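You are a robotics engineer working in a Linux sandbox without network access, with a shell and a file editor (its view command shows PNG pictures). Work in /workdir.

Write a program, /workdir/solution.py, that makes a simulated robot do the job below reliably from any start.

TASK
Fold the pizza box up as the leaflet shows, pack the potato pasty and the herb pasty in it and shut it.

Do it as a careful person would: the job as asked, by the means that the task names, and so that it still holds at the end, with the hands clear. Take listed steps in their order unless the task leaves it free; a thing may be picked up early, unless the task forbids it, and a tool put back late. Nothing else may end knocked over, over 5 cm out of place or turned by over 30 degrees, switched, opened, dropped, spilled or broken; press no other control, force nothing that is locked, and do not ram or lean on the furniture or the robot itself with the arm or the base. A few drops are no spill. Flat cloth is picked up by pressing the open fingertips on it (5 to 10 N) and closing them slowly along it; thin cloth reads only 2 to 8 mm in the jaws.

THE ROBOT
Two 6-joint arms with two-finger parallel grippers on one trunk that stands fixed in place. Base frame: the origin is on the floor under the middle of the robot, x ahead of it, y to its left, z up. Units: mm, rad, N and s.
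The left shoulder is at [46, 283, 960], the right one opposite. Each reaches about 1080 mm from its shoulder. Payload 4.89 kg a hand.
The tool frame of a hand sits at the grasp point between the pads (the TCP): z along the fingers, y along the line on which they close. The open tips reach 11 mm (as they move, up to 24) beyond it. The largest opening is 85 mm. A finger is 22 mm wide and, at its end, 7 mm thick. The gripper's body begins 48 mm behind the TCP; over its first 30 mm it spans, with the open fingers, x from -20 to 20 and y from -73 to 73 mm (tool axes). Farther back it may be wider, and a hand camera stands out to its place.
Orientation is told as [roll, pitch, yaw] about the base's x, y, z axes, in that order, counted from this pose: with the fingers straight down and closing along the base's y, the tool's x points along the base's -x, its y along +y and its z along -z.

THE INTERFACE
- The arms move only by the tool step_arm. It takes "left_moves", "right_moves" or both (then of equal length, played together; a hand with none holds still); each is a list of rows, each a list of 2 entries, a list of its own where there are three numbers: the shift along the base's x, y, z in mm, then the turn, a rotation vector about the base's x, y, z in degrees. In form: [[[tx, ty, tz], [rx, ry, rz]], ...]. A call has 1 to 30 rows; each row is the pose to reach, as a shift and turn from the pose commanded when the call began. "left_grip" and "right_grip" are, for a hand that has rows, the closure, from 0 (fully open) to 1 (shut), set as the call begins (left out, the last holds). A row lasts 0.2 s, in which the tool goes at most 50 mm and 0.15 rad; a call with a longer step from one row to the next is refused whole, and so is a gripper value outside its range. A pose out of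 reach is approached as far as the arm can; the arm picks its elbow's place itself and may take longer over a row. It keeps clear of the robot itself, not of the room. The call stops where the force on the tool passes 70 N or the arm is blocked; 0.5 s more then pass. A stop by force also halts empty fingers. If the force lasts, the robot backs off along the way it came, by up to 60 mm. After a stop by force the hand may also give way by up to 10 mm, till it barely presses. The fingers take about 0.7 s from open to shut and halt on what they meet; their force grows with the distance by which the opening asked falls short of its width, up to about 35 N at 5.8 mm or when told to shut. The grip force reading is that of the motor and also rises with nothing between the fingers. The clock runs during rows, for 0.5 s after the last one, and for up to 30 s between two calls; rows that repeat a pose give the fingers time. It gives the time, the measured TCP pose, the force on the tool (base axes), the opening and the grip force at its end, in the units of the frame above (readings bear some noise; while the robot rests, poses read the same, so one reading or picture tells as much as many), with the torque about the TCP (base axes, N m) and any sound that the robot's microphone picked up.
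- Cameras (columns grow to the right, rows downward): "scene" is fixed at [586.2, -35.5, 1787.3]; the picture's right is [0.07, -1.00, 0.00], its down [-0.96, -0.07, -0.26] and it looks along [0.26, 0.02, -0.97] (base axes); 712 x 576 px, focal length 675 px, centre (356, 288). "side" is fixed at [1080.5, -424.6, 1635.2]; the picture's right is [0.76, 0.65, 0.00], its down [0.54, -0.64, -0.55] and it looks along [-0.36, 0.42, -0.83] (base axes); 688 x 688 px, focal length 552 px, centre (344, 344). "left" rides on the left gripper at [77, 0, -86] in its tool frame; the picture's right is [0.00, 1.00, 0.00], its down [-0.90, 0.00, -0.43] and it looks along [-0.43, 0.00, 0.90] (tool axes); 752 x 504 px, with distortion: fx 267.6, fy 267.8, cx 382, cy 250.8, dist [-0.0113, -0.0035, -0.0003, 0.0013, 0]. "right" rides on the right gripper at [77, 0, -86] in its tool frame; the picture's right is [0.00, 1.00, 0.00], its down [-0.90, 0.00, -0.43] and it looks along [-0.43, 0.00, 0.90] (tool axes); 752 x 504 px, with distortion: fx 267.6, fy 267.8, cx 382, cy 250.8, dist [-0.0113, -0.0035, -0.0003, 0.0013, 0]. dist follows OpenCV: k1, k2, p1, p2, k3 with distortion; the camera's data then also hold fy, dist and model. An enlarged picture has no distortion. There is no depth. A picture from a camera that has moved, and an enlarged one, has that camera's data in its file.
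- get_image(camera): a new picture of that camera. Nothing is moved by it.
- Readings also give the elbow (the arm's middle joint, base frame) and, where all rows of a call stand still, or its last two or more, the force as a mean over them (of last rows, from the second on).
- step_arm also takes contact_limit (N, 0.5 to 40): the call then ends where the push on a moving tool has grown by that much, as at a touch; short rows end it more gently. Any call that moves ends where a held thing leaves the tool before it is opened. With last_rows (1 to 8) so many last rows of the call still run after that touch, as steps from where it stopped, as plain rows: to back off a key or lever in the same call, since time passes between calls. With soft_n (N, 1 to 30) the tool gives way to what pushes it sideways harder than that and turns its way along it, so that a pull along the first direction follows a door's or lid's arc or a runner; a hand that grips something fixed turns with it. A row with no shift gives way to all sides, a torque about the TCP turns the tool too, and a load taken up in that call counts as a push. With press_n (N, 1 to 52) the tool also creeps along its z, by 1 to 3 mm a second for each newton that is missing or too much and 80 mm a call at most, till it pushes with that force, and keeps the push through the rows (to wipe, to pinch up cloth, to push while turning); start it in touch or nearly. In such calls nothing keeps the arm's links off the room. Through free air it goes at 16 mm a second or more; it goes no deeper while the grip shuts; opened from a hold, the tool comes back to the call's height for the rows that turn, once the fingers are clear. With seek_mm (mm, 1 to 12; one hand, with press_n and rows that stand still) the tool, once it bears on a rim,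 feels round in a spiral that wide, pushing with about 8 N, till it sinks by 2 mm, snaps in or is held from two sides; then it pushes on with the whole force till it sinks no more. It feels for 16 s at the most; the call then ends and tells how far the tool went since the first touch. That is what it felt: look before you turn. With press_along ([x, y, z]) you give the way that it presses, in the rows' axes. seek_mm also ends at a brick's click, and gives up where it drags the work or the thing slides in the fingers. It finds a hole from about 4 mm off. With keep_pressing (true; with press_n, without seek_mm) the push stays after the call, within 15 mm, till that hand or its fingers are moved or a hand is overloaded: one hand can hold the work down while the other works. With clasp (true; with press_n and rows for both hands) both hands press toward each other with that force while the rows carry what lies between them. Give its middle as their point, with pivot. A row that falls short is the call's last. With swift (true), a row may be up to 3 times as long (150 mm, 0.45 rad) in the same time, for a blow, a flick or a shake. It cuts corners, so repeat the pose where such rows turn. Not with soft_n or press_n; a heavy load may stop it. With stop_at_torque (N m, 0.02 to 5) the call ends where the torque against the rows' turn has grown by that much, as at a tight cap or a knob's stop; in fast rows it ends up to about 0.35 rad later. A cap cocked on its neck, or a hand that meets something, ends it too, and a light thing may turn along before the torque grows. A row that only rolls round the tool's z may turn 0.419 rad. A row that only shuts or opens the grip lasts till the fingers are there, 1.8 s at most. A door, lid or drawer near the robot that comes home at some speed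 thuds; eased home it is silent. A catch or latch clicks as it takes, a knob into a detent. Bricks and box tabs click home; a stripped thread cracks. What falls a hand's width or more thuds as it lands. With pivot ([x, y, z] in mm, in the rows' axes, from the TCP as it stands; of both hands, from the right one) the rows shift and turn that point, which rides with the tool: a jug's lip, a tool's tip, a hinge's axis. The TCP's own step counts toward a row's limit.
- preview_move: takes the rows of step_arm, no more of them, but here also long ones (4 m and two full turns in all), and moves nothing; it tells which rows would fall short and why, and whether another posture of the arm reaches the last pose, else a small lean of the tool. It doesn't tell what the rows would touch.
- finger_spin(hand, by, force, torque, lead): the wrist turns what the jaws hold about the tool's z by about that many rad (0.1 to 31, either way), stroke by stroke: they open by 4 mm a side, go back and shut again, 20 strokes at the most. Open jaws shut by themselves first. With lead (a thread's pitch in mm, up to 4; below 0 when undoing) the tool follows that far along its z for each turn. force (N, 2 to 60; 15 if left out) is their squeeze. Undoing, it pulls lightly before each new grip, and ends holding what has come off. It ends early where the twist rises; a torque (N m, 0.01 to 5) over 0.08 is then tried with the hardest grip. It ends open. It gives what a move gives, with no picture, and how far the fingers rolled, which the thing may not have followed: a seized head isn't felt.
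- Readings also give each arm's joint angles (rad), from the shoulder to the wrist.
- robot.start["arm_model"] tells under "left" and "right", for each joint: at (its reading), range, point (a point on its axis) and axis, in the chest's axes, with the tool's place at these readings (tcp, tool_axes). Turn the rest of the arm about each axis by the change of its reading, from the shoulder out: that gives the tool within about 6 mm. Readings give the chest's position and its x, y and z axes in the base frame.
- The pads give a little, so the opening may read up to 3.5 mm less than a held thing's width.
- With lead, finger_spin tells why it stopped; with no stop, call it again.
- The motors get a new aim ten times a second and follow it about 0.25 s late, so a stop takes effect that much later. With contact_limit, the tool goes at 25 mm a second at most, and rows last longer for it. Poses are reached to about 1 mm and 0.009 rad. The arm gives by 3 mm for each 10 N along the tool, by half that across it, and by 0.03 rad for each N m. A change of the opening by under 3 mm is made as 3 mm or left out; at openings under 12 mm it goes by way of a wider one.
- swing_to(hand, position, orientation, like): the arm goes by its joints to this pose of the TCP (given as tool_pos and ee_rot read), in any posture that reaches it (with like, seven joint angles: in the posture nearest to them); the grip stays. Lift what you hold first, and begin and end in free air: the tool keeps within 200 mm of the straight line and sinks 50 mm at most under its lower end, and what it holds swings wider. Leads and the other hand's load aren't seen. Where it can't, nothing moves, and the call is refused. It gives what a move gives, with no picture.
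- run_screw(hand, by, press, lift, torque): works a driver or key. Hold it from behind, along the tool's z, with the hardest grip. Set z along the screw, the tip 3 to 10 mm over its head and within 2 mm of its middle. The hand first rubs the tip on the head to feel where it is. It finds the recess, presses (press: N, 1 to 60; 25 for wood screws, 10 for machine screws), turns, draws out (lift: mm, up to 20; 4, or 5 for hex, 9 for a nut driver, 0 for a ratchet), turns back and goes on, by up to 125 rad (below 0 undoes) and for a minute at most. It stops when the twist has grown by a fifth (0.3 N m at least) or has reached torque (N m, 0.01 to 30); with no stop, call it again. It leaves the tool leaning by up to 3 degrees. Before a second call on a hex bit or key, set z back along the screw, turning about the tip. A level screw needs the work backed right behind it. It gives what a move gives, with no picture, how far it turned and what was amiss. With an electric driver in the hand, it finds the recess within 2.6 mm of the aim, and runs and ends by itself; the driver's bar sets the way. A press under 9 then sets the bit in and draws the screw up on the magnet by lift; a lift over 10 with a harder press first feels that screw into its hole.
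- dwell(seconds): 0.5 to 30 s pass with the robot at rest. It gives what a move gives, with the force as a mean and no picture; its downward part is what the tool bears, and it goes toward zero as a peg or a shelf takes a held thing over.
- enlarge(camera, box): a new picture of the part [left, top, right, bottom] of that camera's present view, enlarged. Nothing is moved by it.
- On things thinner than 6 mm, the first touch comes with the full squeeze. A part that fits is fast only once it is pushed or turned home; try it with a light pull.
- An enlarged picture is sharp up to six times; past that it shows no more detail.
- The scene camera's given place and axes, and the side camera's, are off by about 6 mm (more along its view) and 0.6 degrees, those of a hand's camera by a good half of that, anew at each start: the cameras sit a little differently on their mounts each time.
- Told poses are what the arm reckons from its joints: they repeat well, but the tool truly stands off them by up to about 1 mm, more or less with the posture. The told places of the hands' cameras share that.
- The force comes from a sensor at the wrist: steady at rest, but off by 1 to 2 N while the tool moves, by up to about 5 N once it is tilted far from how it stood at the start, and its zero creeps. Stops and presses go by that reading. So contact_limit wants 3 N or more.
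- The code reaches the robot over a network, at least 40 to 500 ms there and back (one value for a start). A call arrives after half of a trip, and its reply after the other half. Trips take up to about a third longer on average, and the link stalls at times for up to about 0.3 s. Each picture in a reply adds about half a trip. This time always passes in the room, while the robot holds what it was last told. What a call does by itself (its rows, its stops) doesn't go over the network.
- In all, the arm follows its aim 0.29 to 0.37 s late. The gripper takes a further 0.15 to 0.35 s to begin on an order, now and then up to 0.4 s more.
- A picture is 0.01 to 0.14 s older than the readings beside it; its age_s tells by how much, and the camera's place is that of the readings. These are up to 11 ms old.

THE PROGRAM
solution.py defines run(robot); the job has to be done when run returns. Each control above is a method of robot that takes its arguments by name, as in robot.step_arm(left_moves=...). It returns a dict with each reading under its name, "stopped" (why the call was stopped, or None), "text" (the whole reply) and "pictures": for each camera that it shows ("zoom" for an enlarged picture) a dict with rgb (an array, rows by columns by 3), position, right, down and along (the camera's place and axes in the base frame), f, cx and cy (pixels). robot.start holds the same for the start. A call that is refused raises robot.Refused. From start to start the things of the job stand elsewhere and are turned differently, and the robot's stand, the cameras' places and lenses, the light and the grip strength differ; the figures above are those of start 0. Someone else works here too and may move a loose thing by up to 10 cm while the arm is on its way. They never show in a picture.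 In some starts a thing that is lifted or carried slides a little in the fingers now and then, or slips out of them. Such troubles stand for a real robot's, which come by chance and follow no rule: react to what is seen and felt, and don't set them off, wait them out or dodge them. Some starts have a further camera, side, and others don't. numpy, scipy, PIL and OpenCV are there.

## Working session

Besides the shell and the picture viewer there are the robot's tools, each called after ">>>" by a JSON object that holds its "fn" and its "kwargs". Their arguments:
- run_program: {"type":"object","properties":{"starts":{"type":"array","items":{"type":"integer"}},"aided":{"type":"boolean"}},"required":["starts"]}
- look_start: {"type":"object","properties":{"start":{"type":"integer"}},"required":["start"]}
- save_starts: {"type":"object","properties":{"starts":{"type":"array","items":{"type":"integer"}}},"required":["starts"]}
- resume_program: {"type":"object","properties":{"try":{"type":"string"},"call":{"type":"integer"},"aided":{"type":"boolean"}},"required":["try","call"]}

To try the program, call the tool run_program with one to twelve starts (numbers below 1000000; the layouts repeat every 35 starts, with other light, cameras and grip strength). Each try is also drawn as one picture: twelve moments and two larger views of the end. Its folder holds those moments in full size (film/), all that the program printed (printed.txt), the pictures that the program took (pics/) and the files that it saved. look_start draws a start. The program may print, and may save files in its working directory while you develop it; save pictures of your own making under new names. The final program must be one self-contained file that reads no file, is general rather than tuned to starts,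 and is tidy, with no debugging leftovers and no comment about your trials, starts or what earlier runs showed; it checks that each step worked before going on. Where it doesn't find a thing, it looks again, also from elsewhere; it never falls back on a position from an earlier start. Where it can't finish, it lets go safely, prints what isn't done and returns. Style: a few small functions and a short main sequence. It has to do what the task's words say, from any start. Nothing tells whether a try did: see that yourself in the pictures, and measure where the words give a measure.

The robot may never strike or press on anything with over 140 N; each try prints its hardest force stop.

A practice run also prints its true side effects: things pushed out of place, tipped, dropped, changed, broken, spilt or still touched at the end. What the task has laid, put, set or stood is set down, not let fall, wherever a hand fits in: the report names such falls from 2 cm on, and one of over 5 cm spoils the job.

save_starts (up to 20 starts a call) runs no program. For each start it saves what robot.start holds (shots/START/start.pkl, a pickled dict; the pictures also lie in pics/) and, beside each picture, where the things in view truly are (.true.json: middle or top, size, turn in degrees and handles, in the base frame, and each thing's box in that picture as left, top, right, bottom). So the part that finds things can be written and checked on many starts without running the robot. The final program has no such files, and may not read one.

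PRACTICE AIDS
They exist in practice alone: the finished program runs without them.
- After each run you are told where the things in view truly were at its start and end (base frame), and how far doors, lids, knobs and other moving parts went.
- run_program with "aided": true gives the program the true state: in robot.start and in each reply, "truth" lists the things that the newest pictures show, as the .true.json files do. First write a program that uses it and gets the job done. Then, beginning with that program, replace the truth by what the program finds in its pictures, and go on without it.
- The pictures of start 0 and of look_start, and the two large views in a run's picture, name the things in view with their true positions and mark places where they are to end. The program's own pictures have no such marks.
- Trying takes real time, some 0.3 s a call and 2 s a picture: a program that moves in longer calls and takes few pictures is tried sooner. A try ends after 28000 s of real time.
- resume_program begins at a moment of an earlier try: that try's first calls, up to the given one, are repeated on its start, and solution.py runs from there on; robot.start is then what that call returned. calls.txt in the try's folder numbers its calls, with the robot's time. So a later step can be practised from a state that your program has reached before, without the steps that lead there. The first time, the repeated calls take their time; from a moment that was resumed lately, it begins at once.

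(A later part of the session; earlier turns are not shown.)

```bash
cd /workdir; cat dev/see.py dev/place.py
```

```text
# The blank, in its own frame: origin under the floor's middle, u across, v toward the lid (mm).
CARD = 3.0
SIDE_U, WALL, EAR_V, END_V = 81.4, 49.2, 83.1, 86.6
WING_U, WING, LID, FLAP = 77.0, 40.0, 162.8, 41.0
HALF_OUTLINE = [(0, -190.8), (28.5, -190.8), (31, -193.8), (61, -193.8), (63.5, -190.8), (75.5, -190.8),
                (79, -143), (85, -144.5), (118, -144.5), (128.7, -124), (128.7, -85), (130.6, -85),
                (130.6, 85), (128.7, 85), (128.7, 118), (118, 139), (84, 139), (84, 143), (92.7, 148),
                (102, 157.7), (110, 170), (118, 186.5), (118, 276), (78.5, 293), (78.5, 298.5),
                (72, 300), (60, 340), (0, 340)]
OUTLINE = np.array(HALF_OUTLINE + [(-u, v) for u, v in HALF_OUTLINE[-2:0:-1]], float)
PASTY, BOARD, THR = np.array([109.0, 52.0, 22.0]), 12.0, 0.05
TABLE_HEIGHT = 740.0
TABLE_COLOUR = np.array([95.0, 125.0, 110.0])
MOUNT_DOUBT = np.array([3.5, 3.5, 3.5, 0.4, 0.4, 0.4])
MAP_STEP = 2.0
MAP_X, MAP_Y = np.arange(400, 1300, MAP_STEP), np.arange(-700, 800, MAP_STEP)


def warmth(colours):
    """Above 0 for card, wood and pastry, below 0 for the green table, about 0 for grey things."""
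    return (colours[..., 0] - colours[..., 1]) / (colours[..., 0] + colours[..., 1] + 40.0)


def is_table(colours):
    return (warmth(colours) < -0.05) & (colours[..., 1] > 0.96 * colours[..., 2])


def balanced(picture):
    """The picture, smoothed and with its colour cast taken out by way of the table's colour."""
    image = cv2.GaussianBlur(np.asarray(picture["rgb"], np.float32), (0, 0), 0.7)
    table = image[(warmth(image) < -0.06) & (image[..., 1] > 0.93 * image[..., 2])]
    if len(table) > 2000:
        gains = TABLE_COLOUR / np.median(table, 0)
        image *= gains / gains[1]
    return {**picture, "rgb": image}


def camera_axes(picture):
    return np.array([picture["right"], picture["down"], picture["along"]], float).T


def remounted(picture, error):
    """The picture with its camera shifted (mm) and turned (degrees) along the camera's own axes."""
    axes = camera_axes(picture)
    right, down, along = (axes @ turn(*error[3:])).T
    return {**picture, "position": picture["position"] + axes @ error[:3],
            "right": right, "down": down, "along": along}


def project(picture, points):
    x, y, depth = np.moveaxis((points - np.array(picture["position"])) @ camera_axes(picture), -1, 0)
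    x, y = x / np.maximum(depth, 1.0), y / np.maximum(depth, 1.0)
    if picture.get("dist") is not None:
        k1, k2, p1, p2, k3 = picture["dist"]
        r2 = np.minimum(x * x + y * y, 4.0)
        gain = 1 + k1 * r2 + k2 * r2 ** 2 + k3 * r2 ** 3
        x, y = (x * gain + 2 * p1 * x * y + p2 * (r2 + 2 * x * x),
                y * gain + p1 * (r2 + 2 * y * y) + 2 * p2 * x * y)
    return picture["cx"] + picture["f"] * x - 0.5, picture["cy"] + picture.get("fy", picture["f"]) * y - 0.5


def colours_at(picture, points):
    """The picture's colours at a 2-D array of points in space; black outside the picture."""
    columns, rows = project(picture, points)
    return cv2.remap(picture["rgb"], columns.astype(np.float32), rows.astype(np.float32), cv2.INTER_LINEAR)


def top_view(picture, height):
    return colours_at(picture, np.stack(np.broadcast_arrays(MAP_X[:, None], MAP_Y, height), -1))


def outline_samples(outline, spacing=5.0):
    """Points along an outline that runs anticlockwise, with their outward normals."""
    points, normals = [], []
    for a, b in zip(outline, np.roll(outline, -1, 0)):
        length = np.linalg.norm(b - a)
        for along in np.arange(3.0, length - 2.0, spacing):
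            points.append([*(a + (b - a) * along / length), 0.0])
            normals.append([(b - a)[1] / length, (a - b)[0] / length, 0.0])
    return np.array(points), np.array(normals)


def search_blank(picture):
    """Rough pose of the flat blank: card inside its outline and table around it."""
    view = top_view(picture, TABLE_HEIGHT)[::2, ::2]
    table, card = (np.pad(m.astype(np.float32), 100) for m in (is_table(view), warmth(view) > 0.05))
    best = (-np.inf, None)
    for yaw in range(-180, 180, 4):
        inside = np.zeros((201, 201), np.float32)
        corners = OUTLINE @ turn(z=yaw)[:2, :2].T / (2 * MAP_STEP) + 100
        cv2.fillPoly(inside, [np.round(corners[:, ::-1]).astype(np.int32)], 1)
        rim = cv2.dilate(inside, np.ones((9, 9))) - inside
        score = (cv2.matchTemplate(table, rim / rim.sum() - 3 * inside / inside.sum(), cv2.TM_CCORR)
                 + cv2.matchTemplate(card, 0.5 * inside / inside.sum(), cv2.TM_CCORR))
        row, column = np.unravel_index(score.argmax(), score.shape)
        if score[row, column] > best[0]:
            best = score[row, column], Frame((MAP_X[2 * row], MAP_Y[2 * column], TABLE_HEIGHT), yaw)
    return best[1]


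def edge_equations(picture, frame, outline, thickness, reach):
    """How far the card's edges lie off the outline, and how pose and camera errors would explain it."""
    points, normals = outline_samples(outline)
    spots, ways = frame.point(points), normals @ frame.axes.T
    spots[:, 2] += thickness * (np.sum(ways * (picture["position"] - spots), 1) < 0)
    colours = colours_at(picture, spots[:, None] + np.linspace(-reach, reach, 49)[:, None] * ways[:, None])
    red = colours[..., 0] - colours[..., 1]
    halfway = (red[:, :4].mean(1) + red[:, -4:].mean(1)) / 2
    offsets = ((red > halfway[:, None]).mean(1) * 2 - 1) * reach
    usable = (warmth(colours[:, :4]).min(1) > 0.04) & is_table(colours[:, -4:]).all(1)
    rays, axes = spots - picture["position"], camera_axes(picture)
    across = ways - UP * (np.sum(ways * rays, 1) / rays[:, 2])[:, None]
    terms = np.c_[ways[:, :2], np.radians(np.cross(spots - frame.origin, ways)[:, 2]),
                  -across @ axes, -np.radians(np.cross(rays, across) @ axes)]
    return np.c_[terms, offsets][usable]


def fit_outline(pictures, frame, outline=OUTLINE, thickness=CARD, doubt=MOUNT_DOUBT):
    """Refine a pose and the camera's mount on the card's edges; also returns the length that agrees."""
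    error = np.zeros(6)
    for reach in (18.0, 10.0, 6.0, 5.0):
        rows = np.vstack([edge_equations(remounted(picture, error), frame, outline, thickness, reach)
                          for picture in pictures])
        step, weights = np.zeros(9), np.ones(len(rows))
        prior = np.diag(np.r_[0.02, 0.02, 0.05, 1.5 / doubt])
        for _ in range(8):
            system = np.vstack([rows * weights[:, None], np.c_[prior, -prior @ np.r_[0, 0, 0, error]]])
            step = np.linalg.lstsq(system[:, :9], system[:, 9], rcond=None)[0]
            misses = rows[:, :9] @ step - rows[:, 9]
            weights = 1 / np.hypot(1, misses * 6 / reach)
        frame, error = Frame(frame.origin + [*step[:2], 0], frame.yaw + step[2]), error + step[3:]
    return frame, error, 5.0 * np.sum(np.abs(misses) < 2.0) / len(pictures)


def table_edge(picture):
    """x of the table's near edge, or None."""
    view = top_view(picture, TABLE_HEIGHT)
    table = ndimage.binary_opening(is_table(view), iterations=3)
    first = table.argmax(0)
    starts = MAP_X[first[(first > 4) & (view[first - 4, np.arange(len(first))].sum(1) > 0)]]
    agreed = starts[np.sum(np.abs(starts[:, None] - starts) <= MAP_STEP, 1) > 40]
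    return np.mean(agreed[agreed < agreed.min() + 12]) - MAP_STEP / 2 if len(agreed) else None


def find_pasties(picture, height):
    """The pasties on the table, best match first: ovals of a deeper yellow than all around them."""
    view = top_view(picture, height) + 5
    yellow = np.clip(np.log(view[..., 1] / view[..., 2]) * (warmth(view) > 0.05), 0.48, 0.7).astype(np.float32)
    patches, count = ndimage.label(ndimage.binary_opening(is_table(view), iterations=4))
    if not count:
        return []
    sizes = np.bincount(patches.ravel())[1:]
    table = np.argwhere(np.r_[False, sizes > 0.2 * sizes.max()][patches])[:, ::-1].astype(np.int32)
    on_table = cv2.fillConvexPoly(np.zeros_like(yellow), cv2.convexHull(table), 1)
    grid = np.stack(np.meshgrid(*[np.arange(-35, 36) * MAP_STEP] * 2, indexing="ij"), -1)
    yaws, scores = np.arange(-90, 90, 5), []
    for yaw in yaws:
        local = grid @ turn(z=yaw)[:2, :2]
        inside, outer = (np.linalg.norm(local / (PASTY[:2] / 2 + more), axis=-1) < 1 for more in (0, 10))
        rim = outer & ~inside
        scores.append(on_table * cv2.filter2D(yellow, -1, inside / inside.sum() - rim / rim.sum()))
    best, found = np.max(scores, 0), []
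    for row, column in sorted(np.argwhere((best == ndimage.maximum_filter(best, 21)) & (best > THR)),
                              key=lambda peak: -best[tuple(peak)]):
        place = np.array([MAP_X[row], MAP_Y[column], height])
        if all(np.any(np.abs(other.local(place)) > PASTY * 0.7) for other in found):
            found.append(Frame(place, yaws[np.argmax([score[row, column] for score in scores])])); found[-1].score = best[row, column]
    return found


# The blank is folded with its near side over the table's edge, where a finger gets under it.
WORK_Y, FROM_EDGE, SLIP = 170.0, 52.0, 5.0
LOOKOUTS = ((WORK_Y, 240), (WORK_Y - 70, 330), (WORK_Y + 70, 330))


def reaching(hand, point, spin=0.0):
    """Attitude with the wrist leant toward the shoulder as far as it takes to reach the point."""
    start = hand.cell.robot.start
    shoulder = np.add(start["chest position"], start["arm_model"][hand.name]["point"][0])
    away = (point - shoulder)[:2]
    lean = np.degrees(np.arcsin(np.clip((np.linalg.norm(away) - 830) / 300, 0, 0.75)))
    return attitude(*(-lean * away / np.linalg.norm(away)), spin)


def park(cell):
    """Both hands up and aside, out of the cameras' way."""
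    cell.frame = Frame()
    cell.travel({hand: [((hand.aim[0][0], hand.aim[0][1], 1000), hand.aim[1]), ((500, y, 1020), attitude())]
                 for hand, y in ((cell.left, 450), (cell.right, -350))})


def view_from(hand, x, y, height, spin=0.0):
    """A picture from the hand's camera, with the hand at a place over the table."""
    place = np.array([x, y, TABLE_HEIGHT + height])
    hand.cell.frame = Frame()
    hand.travel((place, attitude()), *[(place, attitude(spin=spin))] * 2, opening=0)
    return hand.picture()


def survey(cell):
    """Calibrate the left hand's camera on the blank, seen from three sides, and find the table's edge."""
    rough = table_edge(cell.picture("scene")) or table_edge(cell.left.picture())
    if rough is None:
        raise Trouble("the table was not found")
    for y, height in LOOKOUTS:
        pictures = [view_from(cell.left, rough + 100, y, height, spin) for spin in (90, -90, 0)]
        blank, error, length = fit_outline(pictures, search_blank(pictures[-1]))
        edge = table_edge(remounted(pictures[-1], error))
        dbg_blank(cell, blank, error, length, edge)
        if length > 600 and edge is not None and abs(edge - rough) < 40:
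            cell.left.mount_error, cell.edge = error, edge
            return blank
    raise Trouble("the flat box was not found")


def find_blank(cell):
    for y, height in LOOKOUTS:
        picture = view_from(cell.left, cell.edge + 100, y, height)
        blank, _, length = fit_outline([picture], search_blank(picture), doubt=MOUNT_DOUBT / 20)
        dbg_blank(cell, blank, _, length, None)
        if length > 450:
            return blank
    raise Trouble("the flat box was not found")


def drag(cell, start, goal):
    """Slide the blank along the table under two fingertips."""
    on_lid = next((v for v in (230, 200, 170) if start.point((30, v, 0))[0] > cell.edge + 30), 140)
    spots = {cell.left: (30, on_lid, CARD), cell.right: (0, -60, CARD)}
    stages = [Frame(start.origin + share * (goal.origin - start.origin), start.yaw + share * (goal.yaw - start.yaw))
              for share in np.linspace(0, 1, 5)]
    paths = {}
    for hand, spot in spots.items():
        rot = min((reaching(hand, frame.point(spot)) for frame in (start, goal)), key=lambda r: -r[2, 2])
        points = [frame.point(spot) for frame in stages]
        way = points[-1] - points[-2]
        points[-1] = points[-1] + SLIP * way / max(np.linalg.norm(way), 2.0)
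        paths[hand] = [tip_at(point + 3 * UP, rot, -UP) for point in points]
    press = {"press_n": 18, "press_along": [0, 0, -1]}
    cell.travel({hand: [shifted(path[0], 70 * UP)] for hand, path in paths.items()}, opening=0)
    cell.move({hand: path[:1] for hand, path in paths.items()}, step=25)
    cell.move({hand: path[:1] * 7 for hand, path in paths.items()}, **press)
    cell.move({hand: path[1:] for hand, path in paths.items()}, step=20, **press)
    dbg('dragged', cell.left, cell.right.force, pic=False)
    cell.move({hand: [shifted(path[-1], 90 * UP), shifted(path[-1], [0, aside, 160])]
               for (hand, path), aside in zip(paths.items(), (0, -200))})
    cell.left.sync()
    cell.right.sync()


def place_blank(cell):
    """Bring the blank to the table's edge, square to it and between the arms."""
    park(cell)
    blank, ends = survey(cell), [(0, -190, 0), (0, 280, 0)]
    goal = Frame((cell.edge + FROM_EDGE, WORK_Y, TABLE_HEIGHT))
    for _ in range(6):
        drag(cell, blank, goal)
        blank = find_blank(cell)
        if np.all(np.abs(blank.point(ends) - goal.point(ends))[:, :2] < [6, 20]):
            cell.frame = blank
            return
    raise Trouble("the flat box would not slide to the table's edge")
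```

```bash
cd /workdir; cat dev/fold.py dev/lid.py
```

```text
CREASE_TIME = 4.0
STRIP, FRONT, CLAMP_U = 6.6, 104.2, -12.0


def on_panel(hinge, outward, angle, radius):
    """Point on the outer face of a panel that is raised by `angle` from lying flat along `outward`."""
    c, s = cos_sin(angle)
    return hinge + radius * (c * outward + s * UP) + CARD / 2 * (s * outward - c * UP)


def prise_up(hand, hinge, outward, length, rot):
    """Press the fingertips against a flat panel's edge, carry it up by friction and let it go."""
    def at(point):
        return tip_at(point, rot, -outward)

    start = on_panel(hinge, outward, 0, length + 7)
    for squeeze in (6, 7, 5, 8, 6, 9):
        hand.travel(at(start + 60 * UP), opening=0)
        hand.move(at(start + 5 * UP))
        free = hand.force
        hand.feel(-12 * UP, "the table", step=1.5)
        hand.feel(-16 * outward, "the card's edge", limit=4, step=1.5)
        error = hand.target[0] - at(on_panel(hinge, outward, 0, length))[0] - 2 * UP
        hand.shift(-squeeze * outward - 2 * UP, step=1.5)
        dbg('squeezed', hand, error, pic=False)
        angles = np.linspace(0, 1, 15)[1:] ** 1.5 * 38
        hand.move(*[at(on_panel(hinge, outward, a, length - squeeze) + error) for a in angles])
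        carried = (hand.force - free) @ outward > 2.5
        dbg('prised', hand, carried)
        hand.shift(28 * outward)
        if carried:
            return
    raise Trouble("a panel would not come up from the table")


def fold_panel(hand, hinge, outward, length, angle):
    """Fold a flat panel well past upright, as it springs back by nearly half."""
    sideways, below = abs(outward[0]), 10.0
    spin, first = -90 * outward[1], 0 if outward[0] < 0 else 13
    rot = attitude(spin=spin)
    if first:
        prise_up(hand, hinge, outward, length, rot)
    else:
        hand.travel(tip_at(on_panel(hinge, outward, 0, length + 10) + 90 * UP, rot, -outward), opening=0)
    path = [on_panel(hinge, outward, first, length + 8)]
    path += [on_panel(hinge, outward, a, length - np.interp(a, [40, 80], [5, 0])) for a in np.linspace(first, 90, 12)]
    poses = [tip_at(np.maximum(p - below * UP, [-np.inf, -np.inf, 2 if first else -below]), rot, -outward) for p in path]
    hand.move(poses[0])
    hand.move(*poses[1:], step=8)
    over = [tip_at(on_panel(hinge, outward, a, length - below) + sideways * (a - 90) * 0.6 * V,
                   attitude(0, sideways * (a - 90) * 0.3, spin), -outward)
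            for a in np.linspace(98, angle, 7)]
    hand.move(*over)
    hand.cell.wait(CREASE_TIME)
    dbg('panel held', hand)
    hand.move(*over[::-2], shifted(over[0], 12 * outward + 30 * UP), shifted(over[0], 12 * outward + 70 * UP))
    dbg('panel done', hand)


def fold_ear(hand, side, end, rot):
    """Sweep an ear round its upright hinge until it nearly lies along the side wall."""
    def at(angle, radius, height=18.0):
        c, s = cos_sin(angle)
        along, behind = np.array([-side * s, end * c, 0]), np.array([side * c, end * s, 0])
        reach = np.abs(behind @ rot[:, :2]) @ [PAD_HALF_WIDTH, PAD_THICK] + CARD / 2
        return tip_at(np.array([side * SIDE_U, end * EAR_V, height]) + radius * along + reach * behind, rot)

    hand.travel(at(-24, 40, 85), opening=0)
    sweep = [at(a, 38) for a in np.linspace(-10, 165, 13)]
    hand.move(at(-24, 40), *sweep, step=20)
    hand.cell.wait(CREASE_TIME)
    dbg('ear held', hand)
    hand.move(*sweep[:5:-2], at(80, 38, 85), step=30)
    dbg('ear done', hand)


def hold_by_ears(hand):
    """Press both back ears onto the floor: that stands the side walls upright and pins the box."""
    rot, spot = attitude(spin=-90), np.array([0, EAR_V - 1, 0])
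    hand.travel(tip_at(spot + 110 * UP, rot, opening=85), opening=85)
    hand.move(tip_at(spot + 54 * UP, rot, opening=85), step=15)
    dbg('on ears', hand)
    hand.move(*[tip_at(spot + 42 * UP, rot, opening=58)] * 3, opening=58)
    dbg('ears down', hand)
    hand.move(*[hand.target] * 6, press_n=14, press_along=[0, 0, -1], keep_pressing=True)
    dbg('ears pressed', hand)


def lift_from_below(hand, end, edge_u, radius, angle, rot):
    """Raise the front (end -1) or the lid (end 1) with a slanting finger under its overhanging edge."""
    hinge, outward = np.array([edge_u, end * END_V, CARD / 2]), end * V

    def at(angle):
        contact = on_panel(hinge, outward, angle, radius) + cos_sin(angle)[1] * PAD_THICK * outward
        return tip_at(contact + np.interp(angle, [5, 25], [17, 27]) * rot[:, 2], rot, U)

    below = shifted(at(0), -4 * UP)
    hand.travel(shifted(below, [-20, 0, 80]), opening=0)
    hand.move(shifted(below, -22 * U))
    hand.move(below, step=12)
    hand.move(*map(at, np.linspace(0, angle, 16)))


def raise_front(hand):
    lift_from_below(hand, -1, -77, 85, 88, attitude(-55))
    dbg('front lifted', hand)
    hand.shift([0, -75, -10], step=20)
    hand.shift([-30, -10, 60])
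    dbg('front let go', hand)


def on_inner_wall(angle, radius, front=90.0):
    """Point and normal on the inner wall, rolled by `angle` over the top of the raised front wall."""
    def along(degrees):
        return turn(-degrees) @ -V

    crease = np.array([0, -END_V, CARD / 2]) + WALL * along(front) + STRIP * along(front + min(0.75 * angle, 95))
    normal = along(front + angle - 90)
    return crease + radius * along(front + angle) + CARD / 2 * normal, normal


def push_inner_wall(hand):
    """Stand the front wall up and push the inner wall over the ears with the shut fingers."""
    rot, hinge = attitude(0, -8), np.array([0, -END_V, CARD / 2])

    def over(angle):
        point, normal = on_inner_wall(angle, np.interp(angle, [0, 80, 84, 150], [37, 35, 20, 21]) + 5 * (angle > 82))
        return tip_at(point, rot, -normal)

    up = [tip_at(on_panel(hinge, -V, a, FRONT) - np.interp(a, [40, 90], [7, 11]) * UP, rot, V)
          for a in np.linspace(25, 90, 9)]
    hand.travel(shifted(up[0], 80 * UP), opening=0)
    hand.move(up[0])
    hand.move(*up[1:], step=15)
    dbg('front up', hand)
    hand.move(*map(over, (10, 20, 26, 30, 33, 36, 39, 42)))
    dbg('push', hand)
    hand.move(*map(over, range(45, 81, 4)))
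    dbg('push', hand)
    hand.move(*map(over, range(86, 151, 8)), step=8)
    dbg('push', hand)
    hand.cell.wait(CREASE_TIME)
    hand.move(*map(over, (120, 90, 60)), shifted(over(60), [0, -30, 50]), step=15)
    dbg('pushed', hand)


def clamp_front(hand):
    """Squeeze front and inner wall together between the jaws."""
    def lead(point, lean, gap):
        rot = turn(lean) @ attitude(-15)
        return point + CLAMP_U * U - rot @ [0, gap / 2, tip_depth(gap) + 2], rot

    path = [lead(on_inner_wall(angle, 30, front)[0], lean, 48)
            for front, angle, lean in ((46, 66, 56), (54, 78, 54), (66, 84, 50), (78, 90, 44), (90, 98, 38))]
    hand.travel(shifted(path[0], [0, -35, 45]), opening=48)
    hand.move(path[0], step=20)
    hand.move(*path[1:], step=8)
    dbg('lead', hand, hand.cell.left.force)
    for angle, lean in ((115, 31), (132, 24), (148, 16), (160, 8), (170, 2)):
        point = on_inner_wall(angle, 30)[0]
        gap = (point[1] + END_V + CARD / 2) / cos_sin(lean)[0]
        hand.move(lead(point, lean, gap), step=15, opening=gap)
    hand.move(*[tip_at((CLAMP_U, 3.3 - END_V, 19), attitude(-15))] * 3, opening=0)
    dbg('shut', hand, hand.read('grasp_force'))


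def seat_tabs(left, right):
    """Press the top of the clamped wall down until the tabs click into the slots."""
    rot, spot = attitude(16, 20, -90), np.array([56, 3 - END_V, WALL + 6])
    left.rise(40)
    left.travel(tip_at(spot + [0, 40, 60], rot), opening=0)
    left.move(tip_at(spot + 8 * UP, rot))
    press_tabs(left, right)


def press_tabs(left, right):
    left.feel(-14 * UP, "the front wall's top", limit=4, step=3)
    left.move(*[left.target] * 6, press_n=50, press_along=[0, 0, -1], keep_pressing=True)
    right.move(*[right.target] * 4, opening=16)
    dbg('eased', right, left.force)
    right.move(*[right.target] * 2, opening=50)
    right.sync()
    right.shift([-25, 0, 90])
    left.rise(60)
    dbg('front done', right)


def fold_walls(cell):
    left, right = cell.left, cell.right
    left.travel(tip_at((-100, 150, 150), attitude()))
    right.pin(attitude(0, -30, 90), 0, -15)
    fold_panel(left, np.array([-SIDE_U, 0, CARD / 2]), -U, WALL, 140)
    left.travel(tip_at((0, 90, 120), attitude()))
    fold_panel(left, np.array([SIDE_U, 0, CARD / 2]), U, WALL, 140)
    for side in (1, -1):
        fold_ear(left, side, 1, attitude())
    left.travel(tip_at((0, 180, 150), attitude(0, 28)))
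    right.rise()
    right.travel(tip_at((0, -200, 150), attitude(-5, -15)))
    left.pin(attitude(0, 30, 0), 0, 22)
    for side in (1, -1):
        fold_ear(right, side, -1, attitude(-5, -15))


def raised(pose, back, lid=0.0):
    """Where a pose on the flat lid gets to when the back wall's and the lid's creases are folded."""
    for v, angle in ((END_V + WALL, lid), (END_V, back)):
        hinge = np.array([0, v, CARD / 2])
        pose = hinge + turn(angle) @ (pose[0] - hinge), turn(angle) @ pose[1]
    return pose


def slide_tray(cell, by):
    """Draw the box along the table under the right hand's fingertips, which then keep holding it."""
    hand = cell.right
    hand.pin(attitude(0, -20), 0, 10, 22)
    hand.move(shifted(hand.target, by), step=15, press_n=22, press_along=[0, 0, -1])
    hand.move(*[hand.target] * 5, press_n=45, press_along=[0, 0, -1], keep_pressing=True)
    cell.frame = Frame(cell.frame.point(0.9 * np.array(by)), cell.frame.yaw)
    dbg('slid', hand)


def locate(cell, outline, height, spot, least):
    """Correct the box's frame by one of its outlines, seen from the left hand."""
    frame, hand = cell.frame, cell.left
    for aside in (0, 40, -40):
        hand.travel((np.add(spot, [aside, 0, abs(aside)]), attitude()), opening=0)
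        found, _, length = fit_outline([hand.picture()], Frame(frame.origin + height * UP, frame.yaw), outline,
                                       doubt=MOUNT_DOUBT / 20)
        dbg_blank(cell, found, _, length, None)
        if length > least:
            cell.frame = Frame(found.origin - height * UP, found.yaw)
            return
    raise Trouble("the box is not where it was left")


def raise_back(cell):
    """Fold the back wall up, with the lid on it."""
    left, right = cell.left, cell.right
    left.travel(tip_at((-100, 200, 170), attitude()))
    slide_tray(cell, [0, -80, 0])
    lift_from_below(left, 1, -116, 112, 92, attitude(-30))
    dbg('back lifted', left, cam='side')
    left.shift([0, 95, -25], step=20)
    left.shift([-30, 0, 0])
    left.travel(tip_at((-150, 300, 170), attitude()))
    right.rise()
    dbg('back let go', left, cam='side')


def fold_lid(cell):
    """Hold the lid on the table and fold its wings and its flap in."""
    left, right = cell.left, cell.right
    rot = attitude(0, -35, 90)
    descent = [tip_at(raised(((0, 196, 11), rot), back)[0], rot, -UP) for back in np.linspace(64, 0, 9)]
    right.travel(shifted(descent[0], -30 * V), opening=0)
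    right.move(*descent, step=12)
    right.press(40, "the lid")
    dbg('lid pinned', right, cam='side')
    locate(cell, OUTLINE[OUTLINE[:, 1] > 140], 0, (20, 300, 170), 150)
    fold_panel(left, np.array([-WING_U, 215, CARD / 2]), -U, WING, 158)
    left.travel(tip_at((0, 300, 120), attitude()))
    fold_panel(left, np.array([WING_U, 215, CARD / 2]), U, WING, 158)
    left.travel(tip_at((30, 330, 110), attitude()))
    fold_panel(left, np.array([0, END_V + WALL + LID, CARD / 2]), V, FLAP, 112)
    left.travel(tip_at((0, 380, 120), attitude(0, 20, -90)))
    right.rise()
    dbg('lid folded', right, cam='side')


def shut_lid(cell):
    """Swing the lid down; a finger on the front wall holds the box and guides the flap in."""
    left, right = cell.left, cell.right
    horn = tip_at((0, -81.5, 55), attitude(0, -22, 90), V)
    right.travel(shifted(horn, 70 * UP), opening=0)
    right.move(shifted(horn, 8 * UP))
    right.feel(-16 * UP, "the front wall's top", limit=4, step=3)
    dbg('horn', right, right.pose[0] - horn[0])
    right.move(*[shifted(right.target, [-2, 0, 0])] * 6, press_n=25, press_along=[0, 0, -1], keep_pressing=True)

    def at(back, lid=0.0):
        rot = attitude(0, np.interp(back + lid, [90, 150], [20, 38]), -90)
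        end = np.array([0, END_V + WALL + LID, 0])
        if back + lid <= 70:
            return tip_at(raised((end, rot), back, lid)[0] + 18 * rot[:, 2], rot, -V)
        return tip_at(raised((end - np.interp(lid, [0, 60], [18, 32]) * V, rot), back, lid)[0], rot, -V if back + lid < 160 else -UP)

    rising = [at(back) for back in np.linspace(15, 90, 11)]
    left.travel(shifted(rising[0], [0, 25, 0]), opening=0)
    left.move(*rising)
    dbg('upright', left, right.force, cam='side')
    for angles in ((8, 16, 24, 32), (38, 44, 50, 56), (62, 68, 72), (75, 78, 81, 83)):
        left.move(*[at(90, lid) for lid in angles], step=12)
        dbg(f'lid {angles[-1]}', left, right.force, cam='side')
    right.sync()
    right.move(shifted(right.target, [0, -6, 5]), shifted(right.target, [0, -40, 30]), step=10)
    dbg('horn out', left, cam='side')
    left.move(at(90, 86), at(90, 89), step=4)
    dbg('down', left, cam='side')
    for n in (6, 15, 30, 45):
        left.move(*[left.target] * 8, press_n=n, press_along=[0, 0, -1])
        dbg('pressed', left, cam='side')
    left.rise()
    dbg('released', left, cam='side')
    cell.wait(5)
    dbg('later', left, cam='side')
```

```bash
cd /workdir; cat dev/pack.py dev/dbg.py; cat mk.sh; cat dev/t6.py dev/t7.py dev/t8.py
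```

```text
GRIP, WIDE, LET_GO = 48.0, 76.0, 59.0
PLACES, BACK_PLACE = (12.0, -14.0), 49.0


def pasties_in(cell, picture):
    """The pasties in a picture, in the box's frame."""
    found = find_pasties(picture, TABLE_HEIGHT + BOARD + PASTY[2] / 2)
    dbg_pasties(cell, found)
    return [Frame(cell.frame.local(pasty.origin), pasty.yaw - cell.frame.yaw) for pasty in found]


def in_box(pasty, margin=0.0):
    return np.abs(pasty.origin[:2]).max() < SIDE_U + margin


def search_pasty(cell):
    """The nearest pasty outside the box, by the scene camera or else by the right hand's."""
    hand = cell.right
    hand.travel(shifted(hand.target, (220 - hand.target[0][2]) * UP), ((-40, -380, 260), attitude()), opening=85)
    for spot in (None, (120, -400), (200, -250), (100, -120), (150, -550), (50, 100)):
        if spot:
            hand.travel(((*spot, 260), attitude(spin=-90)))
        found = [p for p in pasties_in(cell, hand.picture() if spot else cell.picture("scene")) if not in_box(p, 20)]
        if found:
            return min(found[:2], key=lambda p: np.linalg.norm(hand.away(p.origin)))
    raise Trouble("a pasty was not found")


def grasp_attitude(hand, pasty):
    """The most upright attitude, closing across the pasty, in which the hand reaches it; or None."""
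    away = hand.away(pasty.origin)
    spot = pasty.origin + 12 * away / np.linalg.norm(away) - 20 * UP
    yaws = [yaw for yaw in pasty.yaw + np.array([-180, 0, 180]) if abs(yaw) < 115]
    rots = (turn(z=yaw) @ attitude(-lean) for lean in (0, 12, 24, 35) for yaw in sorted(yaws, key=abs))
    return next((rot for rot in rots if hand.reaches(tip_at(spot, rot, -UP, GRIP))), None)


def outstretched(hand, point, lean):
    away = hand.away(point)
    return turn(z=np.degrees(np.arctan2(away[1], away[0]))) @ attitude(-lean)


def look_closely(hand, pasty, skip):
    """Hover over a pasty until its place is sure; returns it, or None, and the attitude to take it in."""
    for _ in range(4):
        rot = grasp_attitude(hand, pasty)
        view = outstretched(hand, pasty.origin, 35) if rot is None else rot
        hand.travel((pasty.origin - (130 if rot is not None else 190) * view[:, 2], view), opening=85)
        seen = [p for p in pasties_in(hand.cell, hand.picture()) if not skip(p)]
        before, pasty = pasty, min(seen, key=lambda p: np.linalg.norm(pasty.local(p.origin)), default=None)
        if pasty is None or np.linalg.norm(before.local(pasty.origin)) > 140:
            return None, None
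        if np.all(np.abs(before.local(pasty.origin)) < [14, 8, 30]) and abs((pasty.yaw - before.yaw + 90) % 180 - 90) < 8:
            break
    return pasty, grasp_attitude(hand, pasty)


def draw_nearer(hand, pasty):
    """Hook a pasty that is too far off to be taken and draw it along the board."""
    across = pasty.axes[:, 1] * np.sign(pasty.axes[:, 1] @ hand.away(pasty.origin))
    behind = pasty.origin * [1, 1, 0] + 52 * across + (BOARD + 3) * UP
    rots = (outstretched(hand, behind, lean) @ turn(z=90) for lean in (25, 35, 45, 55))
    rot = next((rot for rot in rots if hand.reaches(tip_at(behind + 10 * across, rot, -UP))), None)
    if rot is None:
        raise Trouble("a pasty is out of reach")
    start = tip_at(behind, rot, -UP)
    hand.travel(shifted(start, 100 * UP - 60 * across), shifted(start, 35 * UP), opening=0)
    hand.move(start, step=12)
    hand.move(shifted(start, -90 * across), step=12)
    hand.move(shifted(start, -80 * across), shifted(start, 80 * UP - 80 * across))
    return Frame(pasty.origin - 65 * across, pasty.yaw)


def take(hand, pasty, rot):
    """Grip a pasty softly, just above whatever it lies on, and lift it a little."""
    def at(height, opening):
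        return tip_at(pasty.origin * [1, 1, 0] + height * UP, rot, -UP, opening)

    wide = LET_GO + 4 if in_box(pasty) else WIDE
    hand.move(at(75, wide), at(42, wide), opening=wide)
    hand.feel(-48 * UP, "what the pasty lies on", step=5)
    height = hand.target[0][2] - at(0, wide)[0][2]
    dbg('felt', hand, height, pic=False)
    if height > BOARD + 5:
        hand.move(at(80, wide))
        return False
    hand.move(at(height + 2, GRIP))
    hand.move(*[hand.target] * 3, opening=GRIP)
    dbg('gripped', hand, hand.read('grasp_force'), pic=False)
    lost = hand.move(at(height + 6, GRIP), at(BOARD + 28, GRIP), step=12)
    dbg('lifted', hand, hand.read('grasp_force'), lost)
    return not lost


def put(hand, v):
    """Carry the pasty low to the box and set it down on the floor; False if it slips out on the way."""
    rot = attitude(-np.degrees(np.arccos(-hand.target[1][2, 2])))

    def at(v, height):
        return tip_at((0, v, height), rot, -UP, GRIP)

    path = [at(-175, BOARD + 28), at(-155, 66), at(v, 66), at(v, 14)]
    if np.abs(hand.target[0][:2]).max() < 150:
        path[:2] = [shifted(hand.target, (path[1][0][2] - hand.target[0][2]) * UP)]
    lost = hand.move(*path, step=30) or "left the tool" in (hand.shift(-14 * UP, contact_limit=3, step=2) or "")
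    dbg('set', hand, lost, hand.read('grasp_force'), pic=False)
    hand.move(*[shifted(hand.target, UP)] * 2, opening=LET_GO)
    hand.rise(90)
    return not lost


def push_back(hand):
    """Push the first pasty to the back of the box, to make room for the second."""
    start, end = (tip_at((0, v - PASTY[1] / 2, CARD + 3), attitude(), V) for v in (PLACES[0] - 12, BACK_PLACE))
    hand.travel(shifted(start, 70 * UP), opening=0)
    hand.move(shifted(start, 25 * UP))
    hand.move(start, end, shifted(end, -6 * V), step=10)
    hand.rise()


def pack_pasty(cell, v):
    """Bring one more pasty to its place on the box's floor and see that it lies there."""
    def skip(other):
        return v < 0 and in_box(other) and other.origin[1] > BACK_PLACE - 22

    hand, pasty = cell.right, None
    for _ in range(8):
        pasty, rot = look_closely(hand, pasty or search_pasty(cell), skip)
        if pasty is None:
            continue
        if np.all(np.abs(pasty.origin[:2] - [0, v]) < [16, 10]) and abs((pasty.yaw + 90) % 180 - 90) < 14:
            return
        if rot is None:
            pasty = draw_nearer(hand, pasty)
        elif take(hand, pasty, rot):
            put(hand, v)
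            pasty = Frame([*hand.target[0][:2], pasty.origin[2]])
    raise Trouble("a pasty could not be packed")


def pack(cell):
    pack_pasty(cell, PLACES[0])
    push_back(cell.right)
    pack_pasty(cell, PLACES[1])



np.set_printoptions(precision=1,suppress=True,linewidth=200)
TRUTH={}; PREC=0
def note(r):
    for t in r.get('truth',[]) or []: TRUTH[t['name']]=t
    return {t['name'] for t in r.get('truth',[]) or []}
SH={'left side':'Ls','right side':'Rs','left front ear':'Lfe','right front ear':'Rfe','left back ear':'Lbe','right back ear':'Rbe','front wall':'F','wall top':'T','inner wall':'I','back wall':'B','lid':'lid','left lid wing':'Lw','right lid wing':'Rw','lid flap':'flap'}
def dbg(tag,hand,*more,cam=None,pic=True):
    c=hand.cell
    seen=note(c.robot.get_image(camera=cam or hand.name)) if pic else set()
    b=TRUTH.get('pizza box'); s=''
    if b and 'pizza box' in seen:
        s=f"box {((np.array(b['centre'])-c.frame.origin)@c.frame.axes).round().astype(int)} {b['yaw']:.0f}"+(f" tilt{b['tilt']}" if b['tilt'] else '')
    s+=' '+' '.join(f"{v}={TRUTH['pizza box '+k]['now']:.{PREC}f}" for k,v in SH.items() if 'pizza box '+k in seen and abs(TRUTH['pizza box '+k]['now'])>.9)
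    snd=[l for l in c.reading['text'].split('\n') if 'sound' in l or 'heard' in l]
    print(f"{c.reading['t']:.0f}s {tag}: e={hand.pose[0]-hand.target[0]} F={hand.force} w={hand.read('gripper_width')} {s}",*more)
def true_frame(cell):
    note(cell.robot.get_image(camera='scene'))
    b=TRUTH['pizza box']; a=[TRUTH[k]['axis'] for k in ('pizza box back wall','pizza box lid') if k in TRUTH][0]
    return Frame([b['centre'][0],b['centre'][1],740],(np.degrees(np.arctan2(a[1],a[0]))+b['yaw'])/2)
def dbg_blank(cell,blank,error,length,edge):
    b=TRUTH.get('pizza box')
    print(f"{cell.reading['t']:.0f}s blank",blank.origin,f"{blank.yaw:.1f}",'mount',error,'len',length,'edge',edge and round(edge,1),'true',b and (b['centre'],b['yaw']))

def watch(robot):
    """record truth from every picture"""
    class W:
        def __getattr__(s,k): return getattr(robot,k)
        def step_arm(s,**k):
            r=robot.step_arm(**k)
            x=[f"{k}={v}" for k,v in r.items() if not k.startswith(('left','right','chest','stopped')) and k not in('stopped','text','t','truth','pictures')]
            h=r['text'].split('\n')[0]
            if x or any(w in r['text'] for w in('click','thud','sound','hear')): print(f"  {r['t']:.0f}s EXTRA",x,[l for l in r['text'].split('\n') if any(w in l for w in('click','thud','sound','hear'))])
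            return r
        def get_image(s,**k):
            r=robot.get_image(**k); note(r); return r
    note(robot.start)
    return W()

def run(robot):
    try: main(robot)
    except Exception as e:
        import traceback
        print('EXC',repr(e)[:300],[f"{f.name}:{f.lineno}" for f in traceback.extract_tb(e.__traceback__)][1:])

def zoom(cell,cam,point,half=45):
    p=cell.robot.get_image(camera=cam)['pictures'][cam]; c,r=project(p,cell.frame.point(point))
    h,w=p['rgb'].shape[:2]; c=int(np.clip(c,half*1.5,w-half*1.5)); r=int(np.clip(r,half,h-half))
    cell.robot.enlarge(camera=cam,box=[c-int(half*1.5),r-half,c+int(half*1.5),r+half])
def dbg_pasties(cell,found):
    s=''
    for f in found:
        c=[TRUTH[n] for n in('potato pasty','herb pasty') if n in TRUTH]
        t=min(c,key=lambda t:np.linalg.norm(f.origin-t['centre'])) if c else None
        s+=f" {f.origin[:2].astype(int)} {f.yaw} s{f.score:.2f}"+(f" ({t['name'][0]} err {(f.local(t['centre'])).round().astype(int)} {(f.yaw-t['yaw']+90)%180-90:.0f})" if t else '')
    print(f"{cell.reading['t']:.0f}s see",s)
#!/bin/sh
cd /workdir; cat dev/core.py dev/see.py dev/place.py dev/fold.py dev/lid.py dev/pack.py dev/dbg.py dev/$1.py > solution.py
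def go(cell):
    raise_back(cell)
    fold_lid(cell)
def mock_run(robot):
    global locate
    locate=lambda cell,o,h,spot,l: cell.left.travel((np.array(spot,float),attitude()))
    cell=Cell(robot); cell.frame=true_frame(cell); go(cell); shut_lid(cell)
def main(robot):
    cell=Cell(watch(robot)); cell.frame=Frame([634.2,169.7,740],0.87); cell.edge=579.6
    cell.left.mount_error=np.array([2.7,.8,3.2,.3,.1,0])
    press_tabs(cell.left,cell.right)
    go(cell)
def refold(cell,angle):
    left,right=cell.left,cell.right
    rot = attitude(0, -35, 90)
    descent = [tip_at(raised(((0, 196, 11), rot), back)[0], rot, -UP) for back in np.linspace(45, 0, 7)]
    left.travel(tip_at((0,400,110),attitude(0,0,-90)))
    right.move(*descent, step=20)
    right.press(30, "the lid")
    hinge=np.array([0, END_V + WALL + LID, CARD / 2]); rot=attitude(0,0,-90)
    over=[tip_at(on_panel(hinge,V,a,FLAP-10),rot,-V) for a in np.linspace(98,angle,8)]
    left.move(shifted(over[0],[0,40,60]),shifted(over[0],[0,40,-3]),shifted(over[0],[0,10,0]),*over,step=15)
    cell.wait(CREASE_TIME); dbg('held',left)
    left.move(*over[::-2], shifted(over[0], 12 * V + 30 * UP), shifted(over[0], 12 * V + 70 * UP))
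    left.travel(tip_at((0, 380, 120), attitude(0, 20, -90)))
    right.rise(); dbg('refolded',left,cam='side')
def main(robot):
    global PREC; PREC=1
    cell=Cell(watch(robot)); cell.frame=Frame([635.4,99,740],0.4); cell.edge=579.6
    cell.left.mount_error=np.array([2.7,.8,3.2,.3,.1,0])
    refold(cell,170)
    cell.frame=true_frame(cell)
    shut_lid(cell)
def main(robot):
    global GRIP
    cell=Cell(watch(robot)); edge=table_edge(cell.picture('scene'))
    cell.frame=Frame([edge+52,100,740],0); hand=cell.right
    done=[]
    for GRIP in (50,47):
        if not done: pasty=search_pasty(cell)
        else:
            hand.travel(((-40, -380, 260), attitude()))
            pasty=max(pasties_in(cell,cell.picture('scene'))[:2],key=lambda p:np.linalg.norm(p.origin-done[0]))
        for k in range(3):
            pasty,rot=look_closely(hand,pasty,lambda p:False)
            if rot is not None: break
            print('draw'); pasty=draw_nearer(hand,pasty)
        print('lean',np.degrees(np.arccos(-rot[2,2])).round())
        take(hand,pasty,rot)
        hand.move(shifted(hand.target,[-40,0,0]),hand.target,step=30); cell.wait(2)
        dbg('shaken',hand,hand.read('grasp_force'))
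        goal=hand.target[0]*[1,1,0]+[0,0,hand.target[0][2]]
        if not done:
            goal[:2]=[130,-60+0]; hand.move((goal,attitude(-np.degrees(np.arccos(-rot[2,2])))),step=30)
        hand.shift(-45*UP,contact_limit=3,step=4); dbg('down',hand,hand.pose[0])
        hand.move(*[shifted(hand.target, UP)] * 2, opening=LET_GO); hand.rise(90); done.append(hand.target[0])
```

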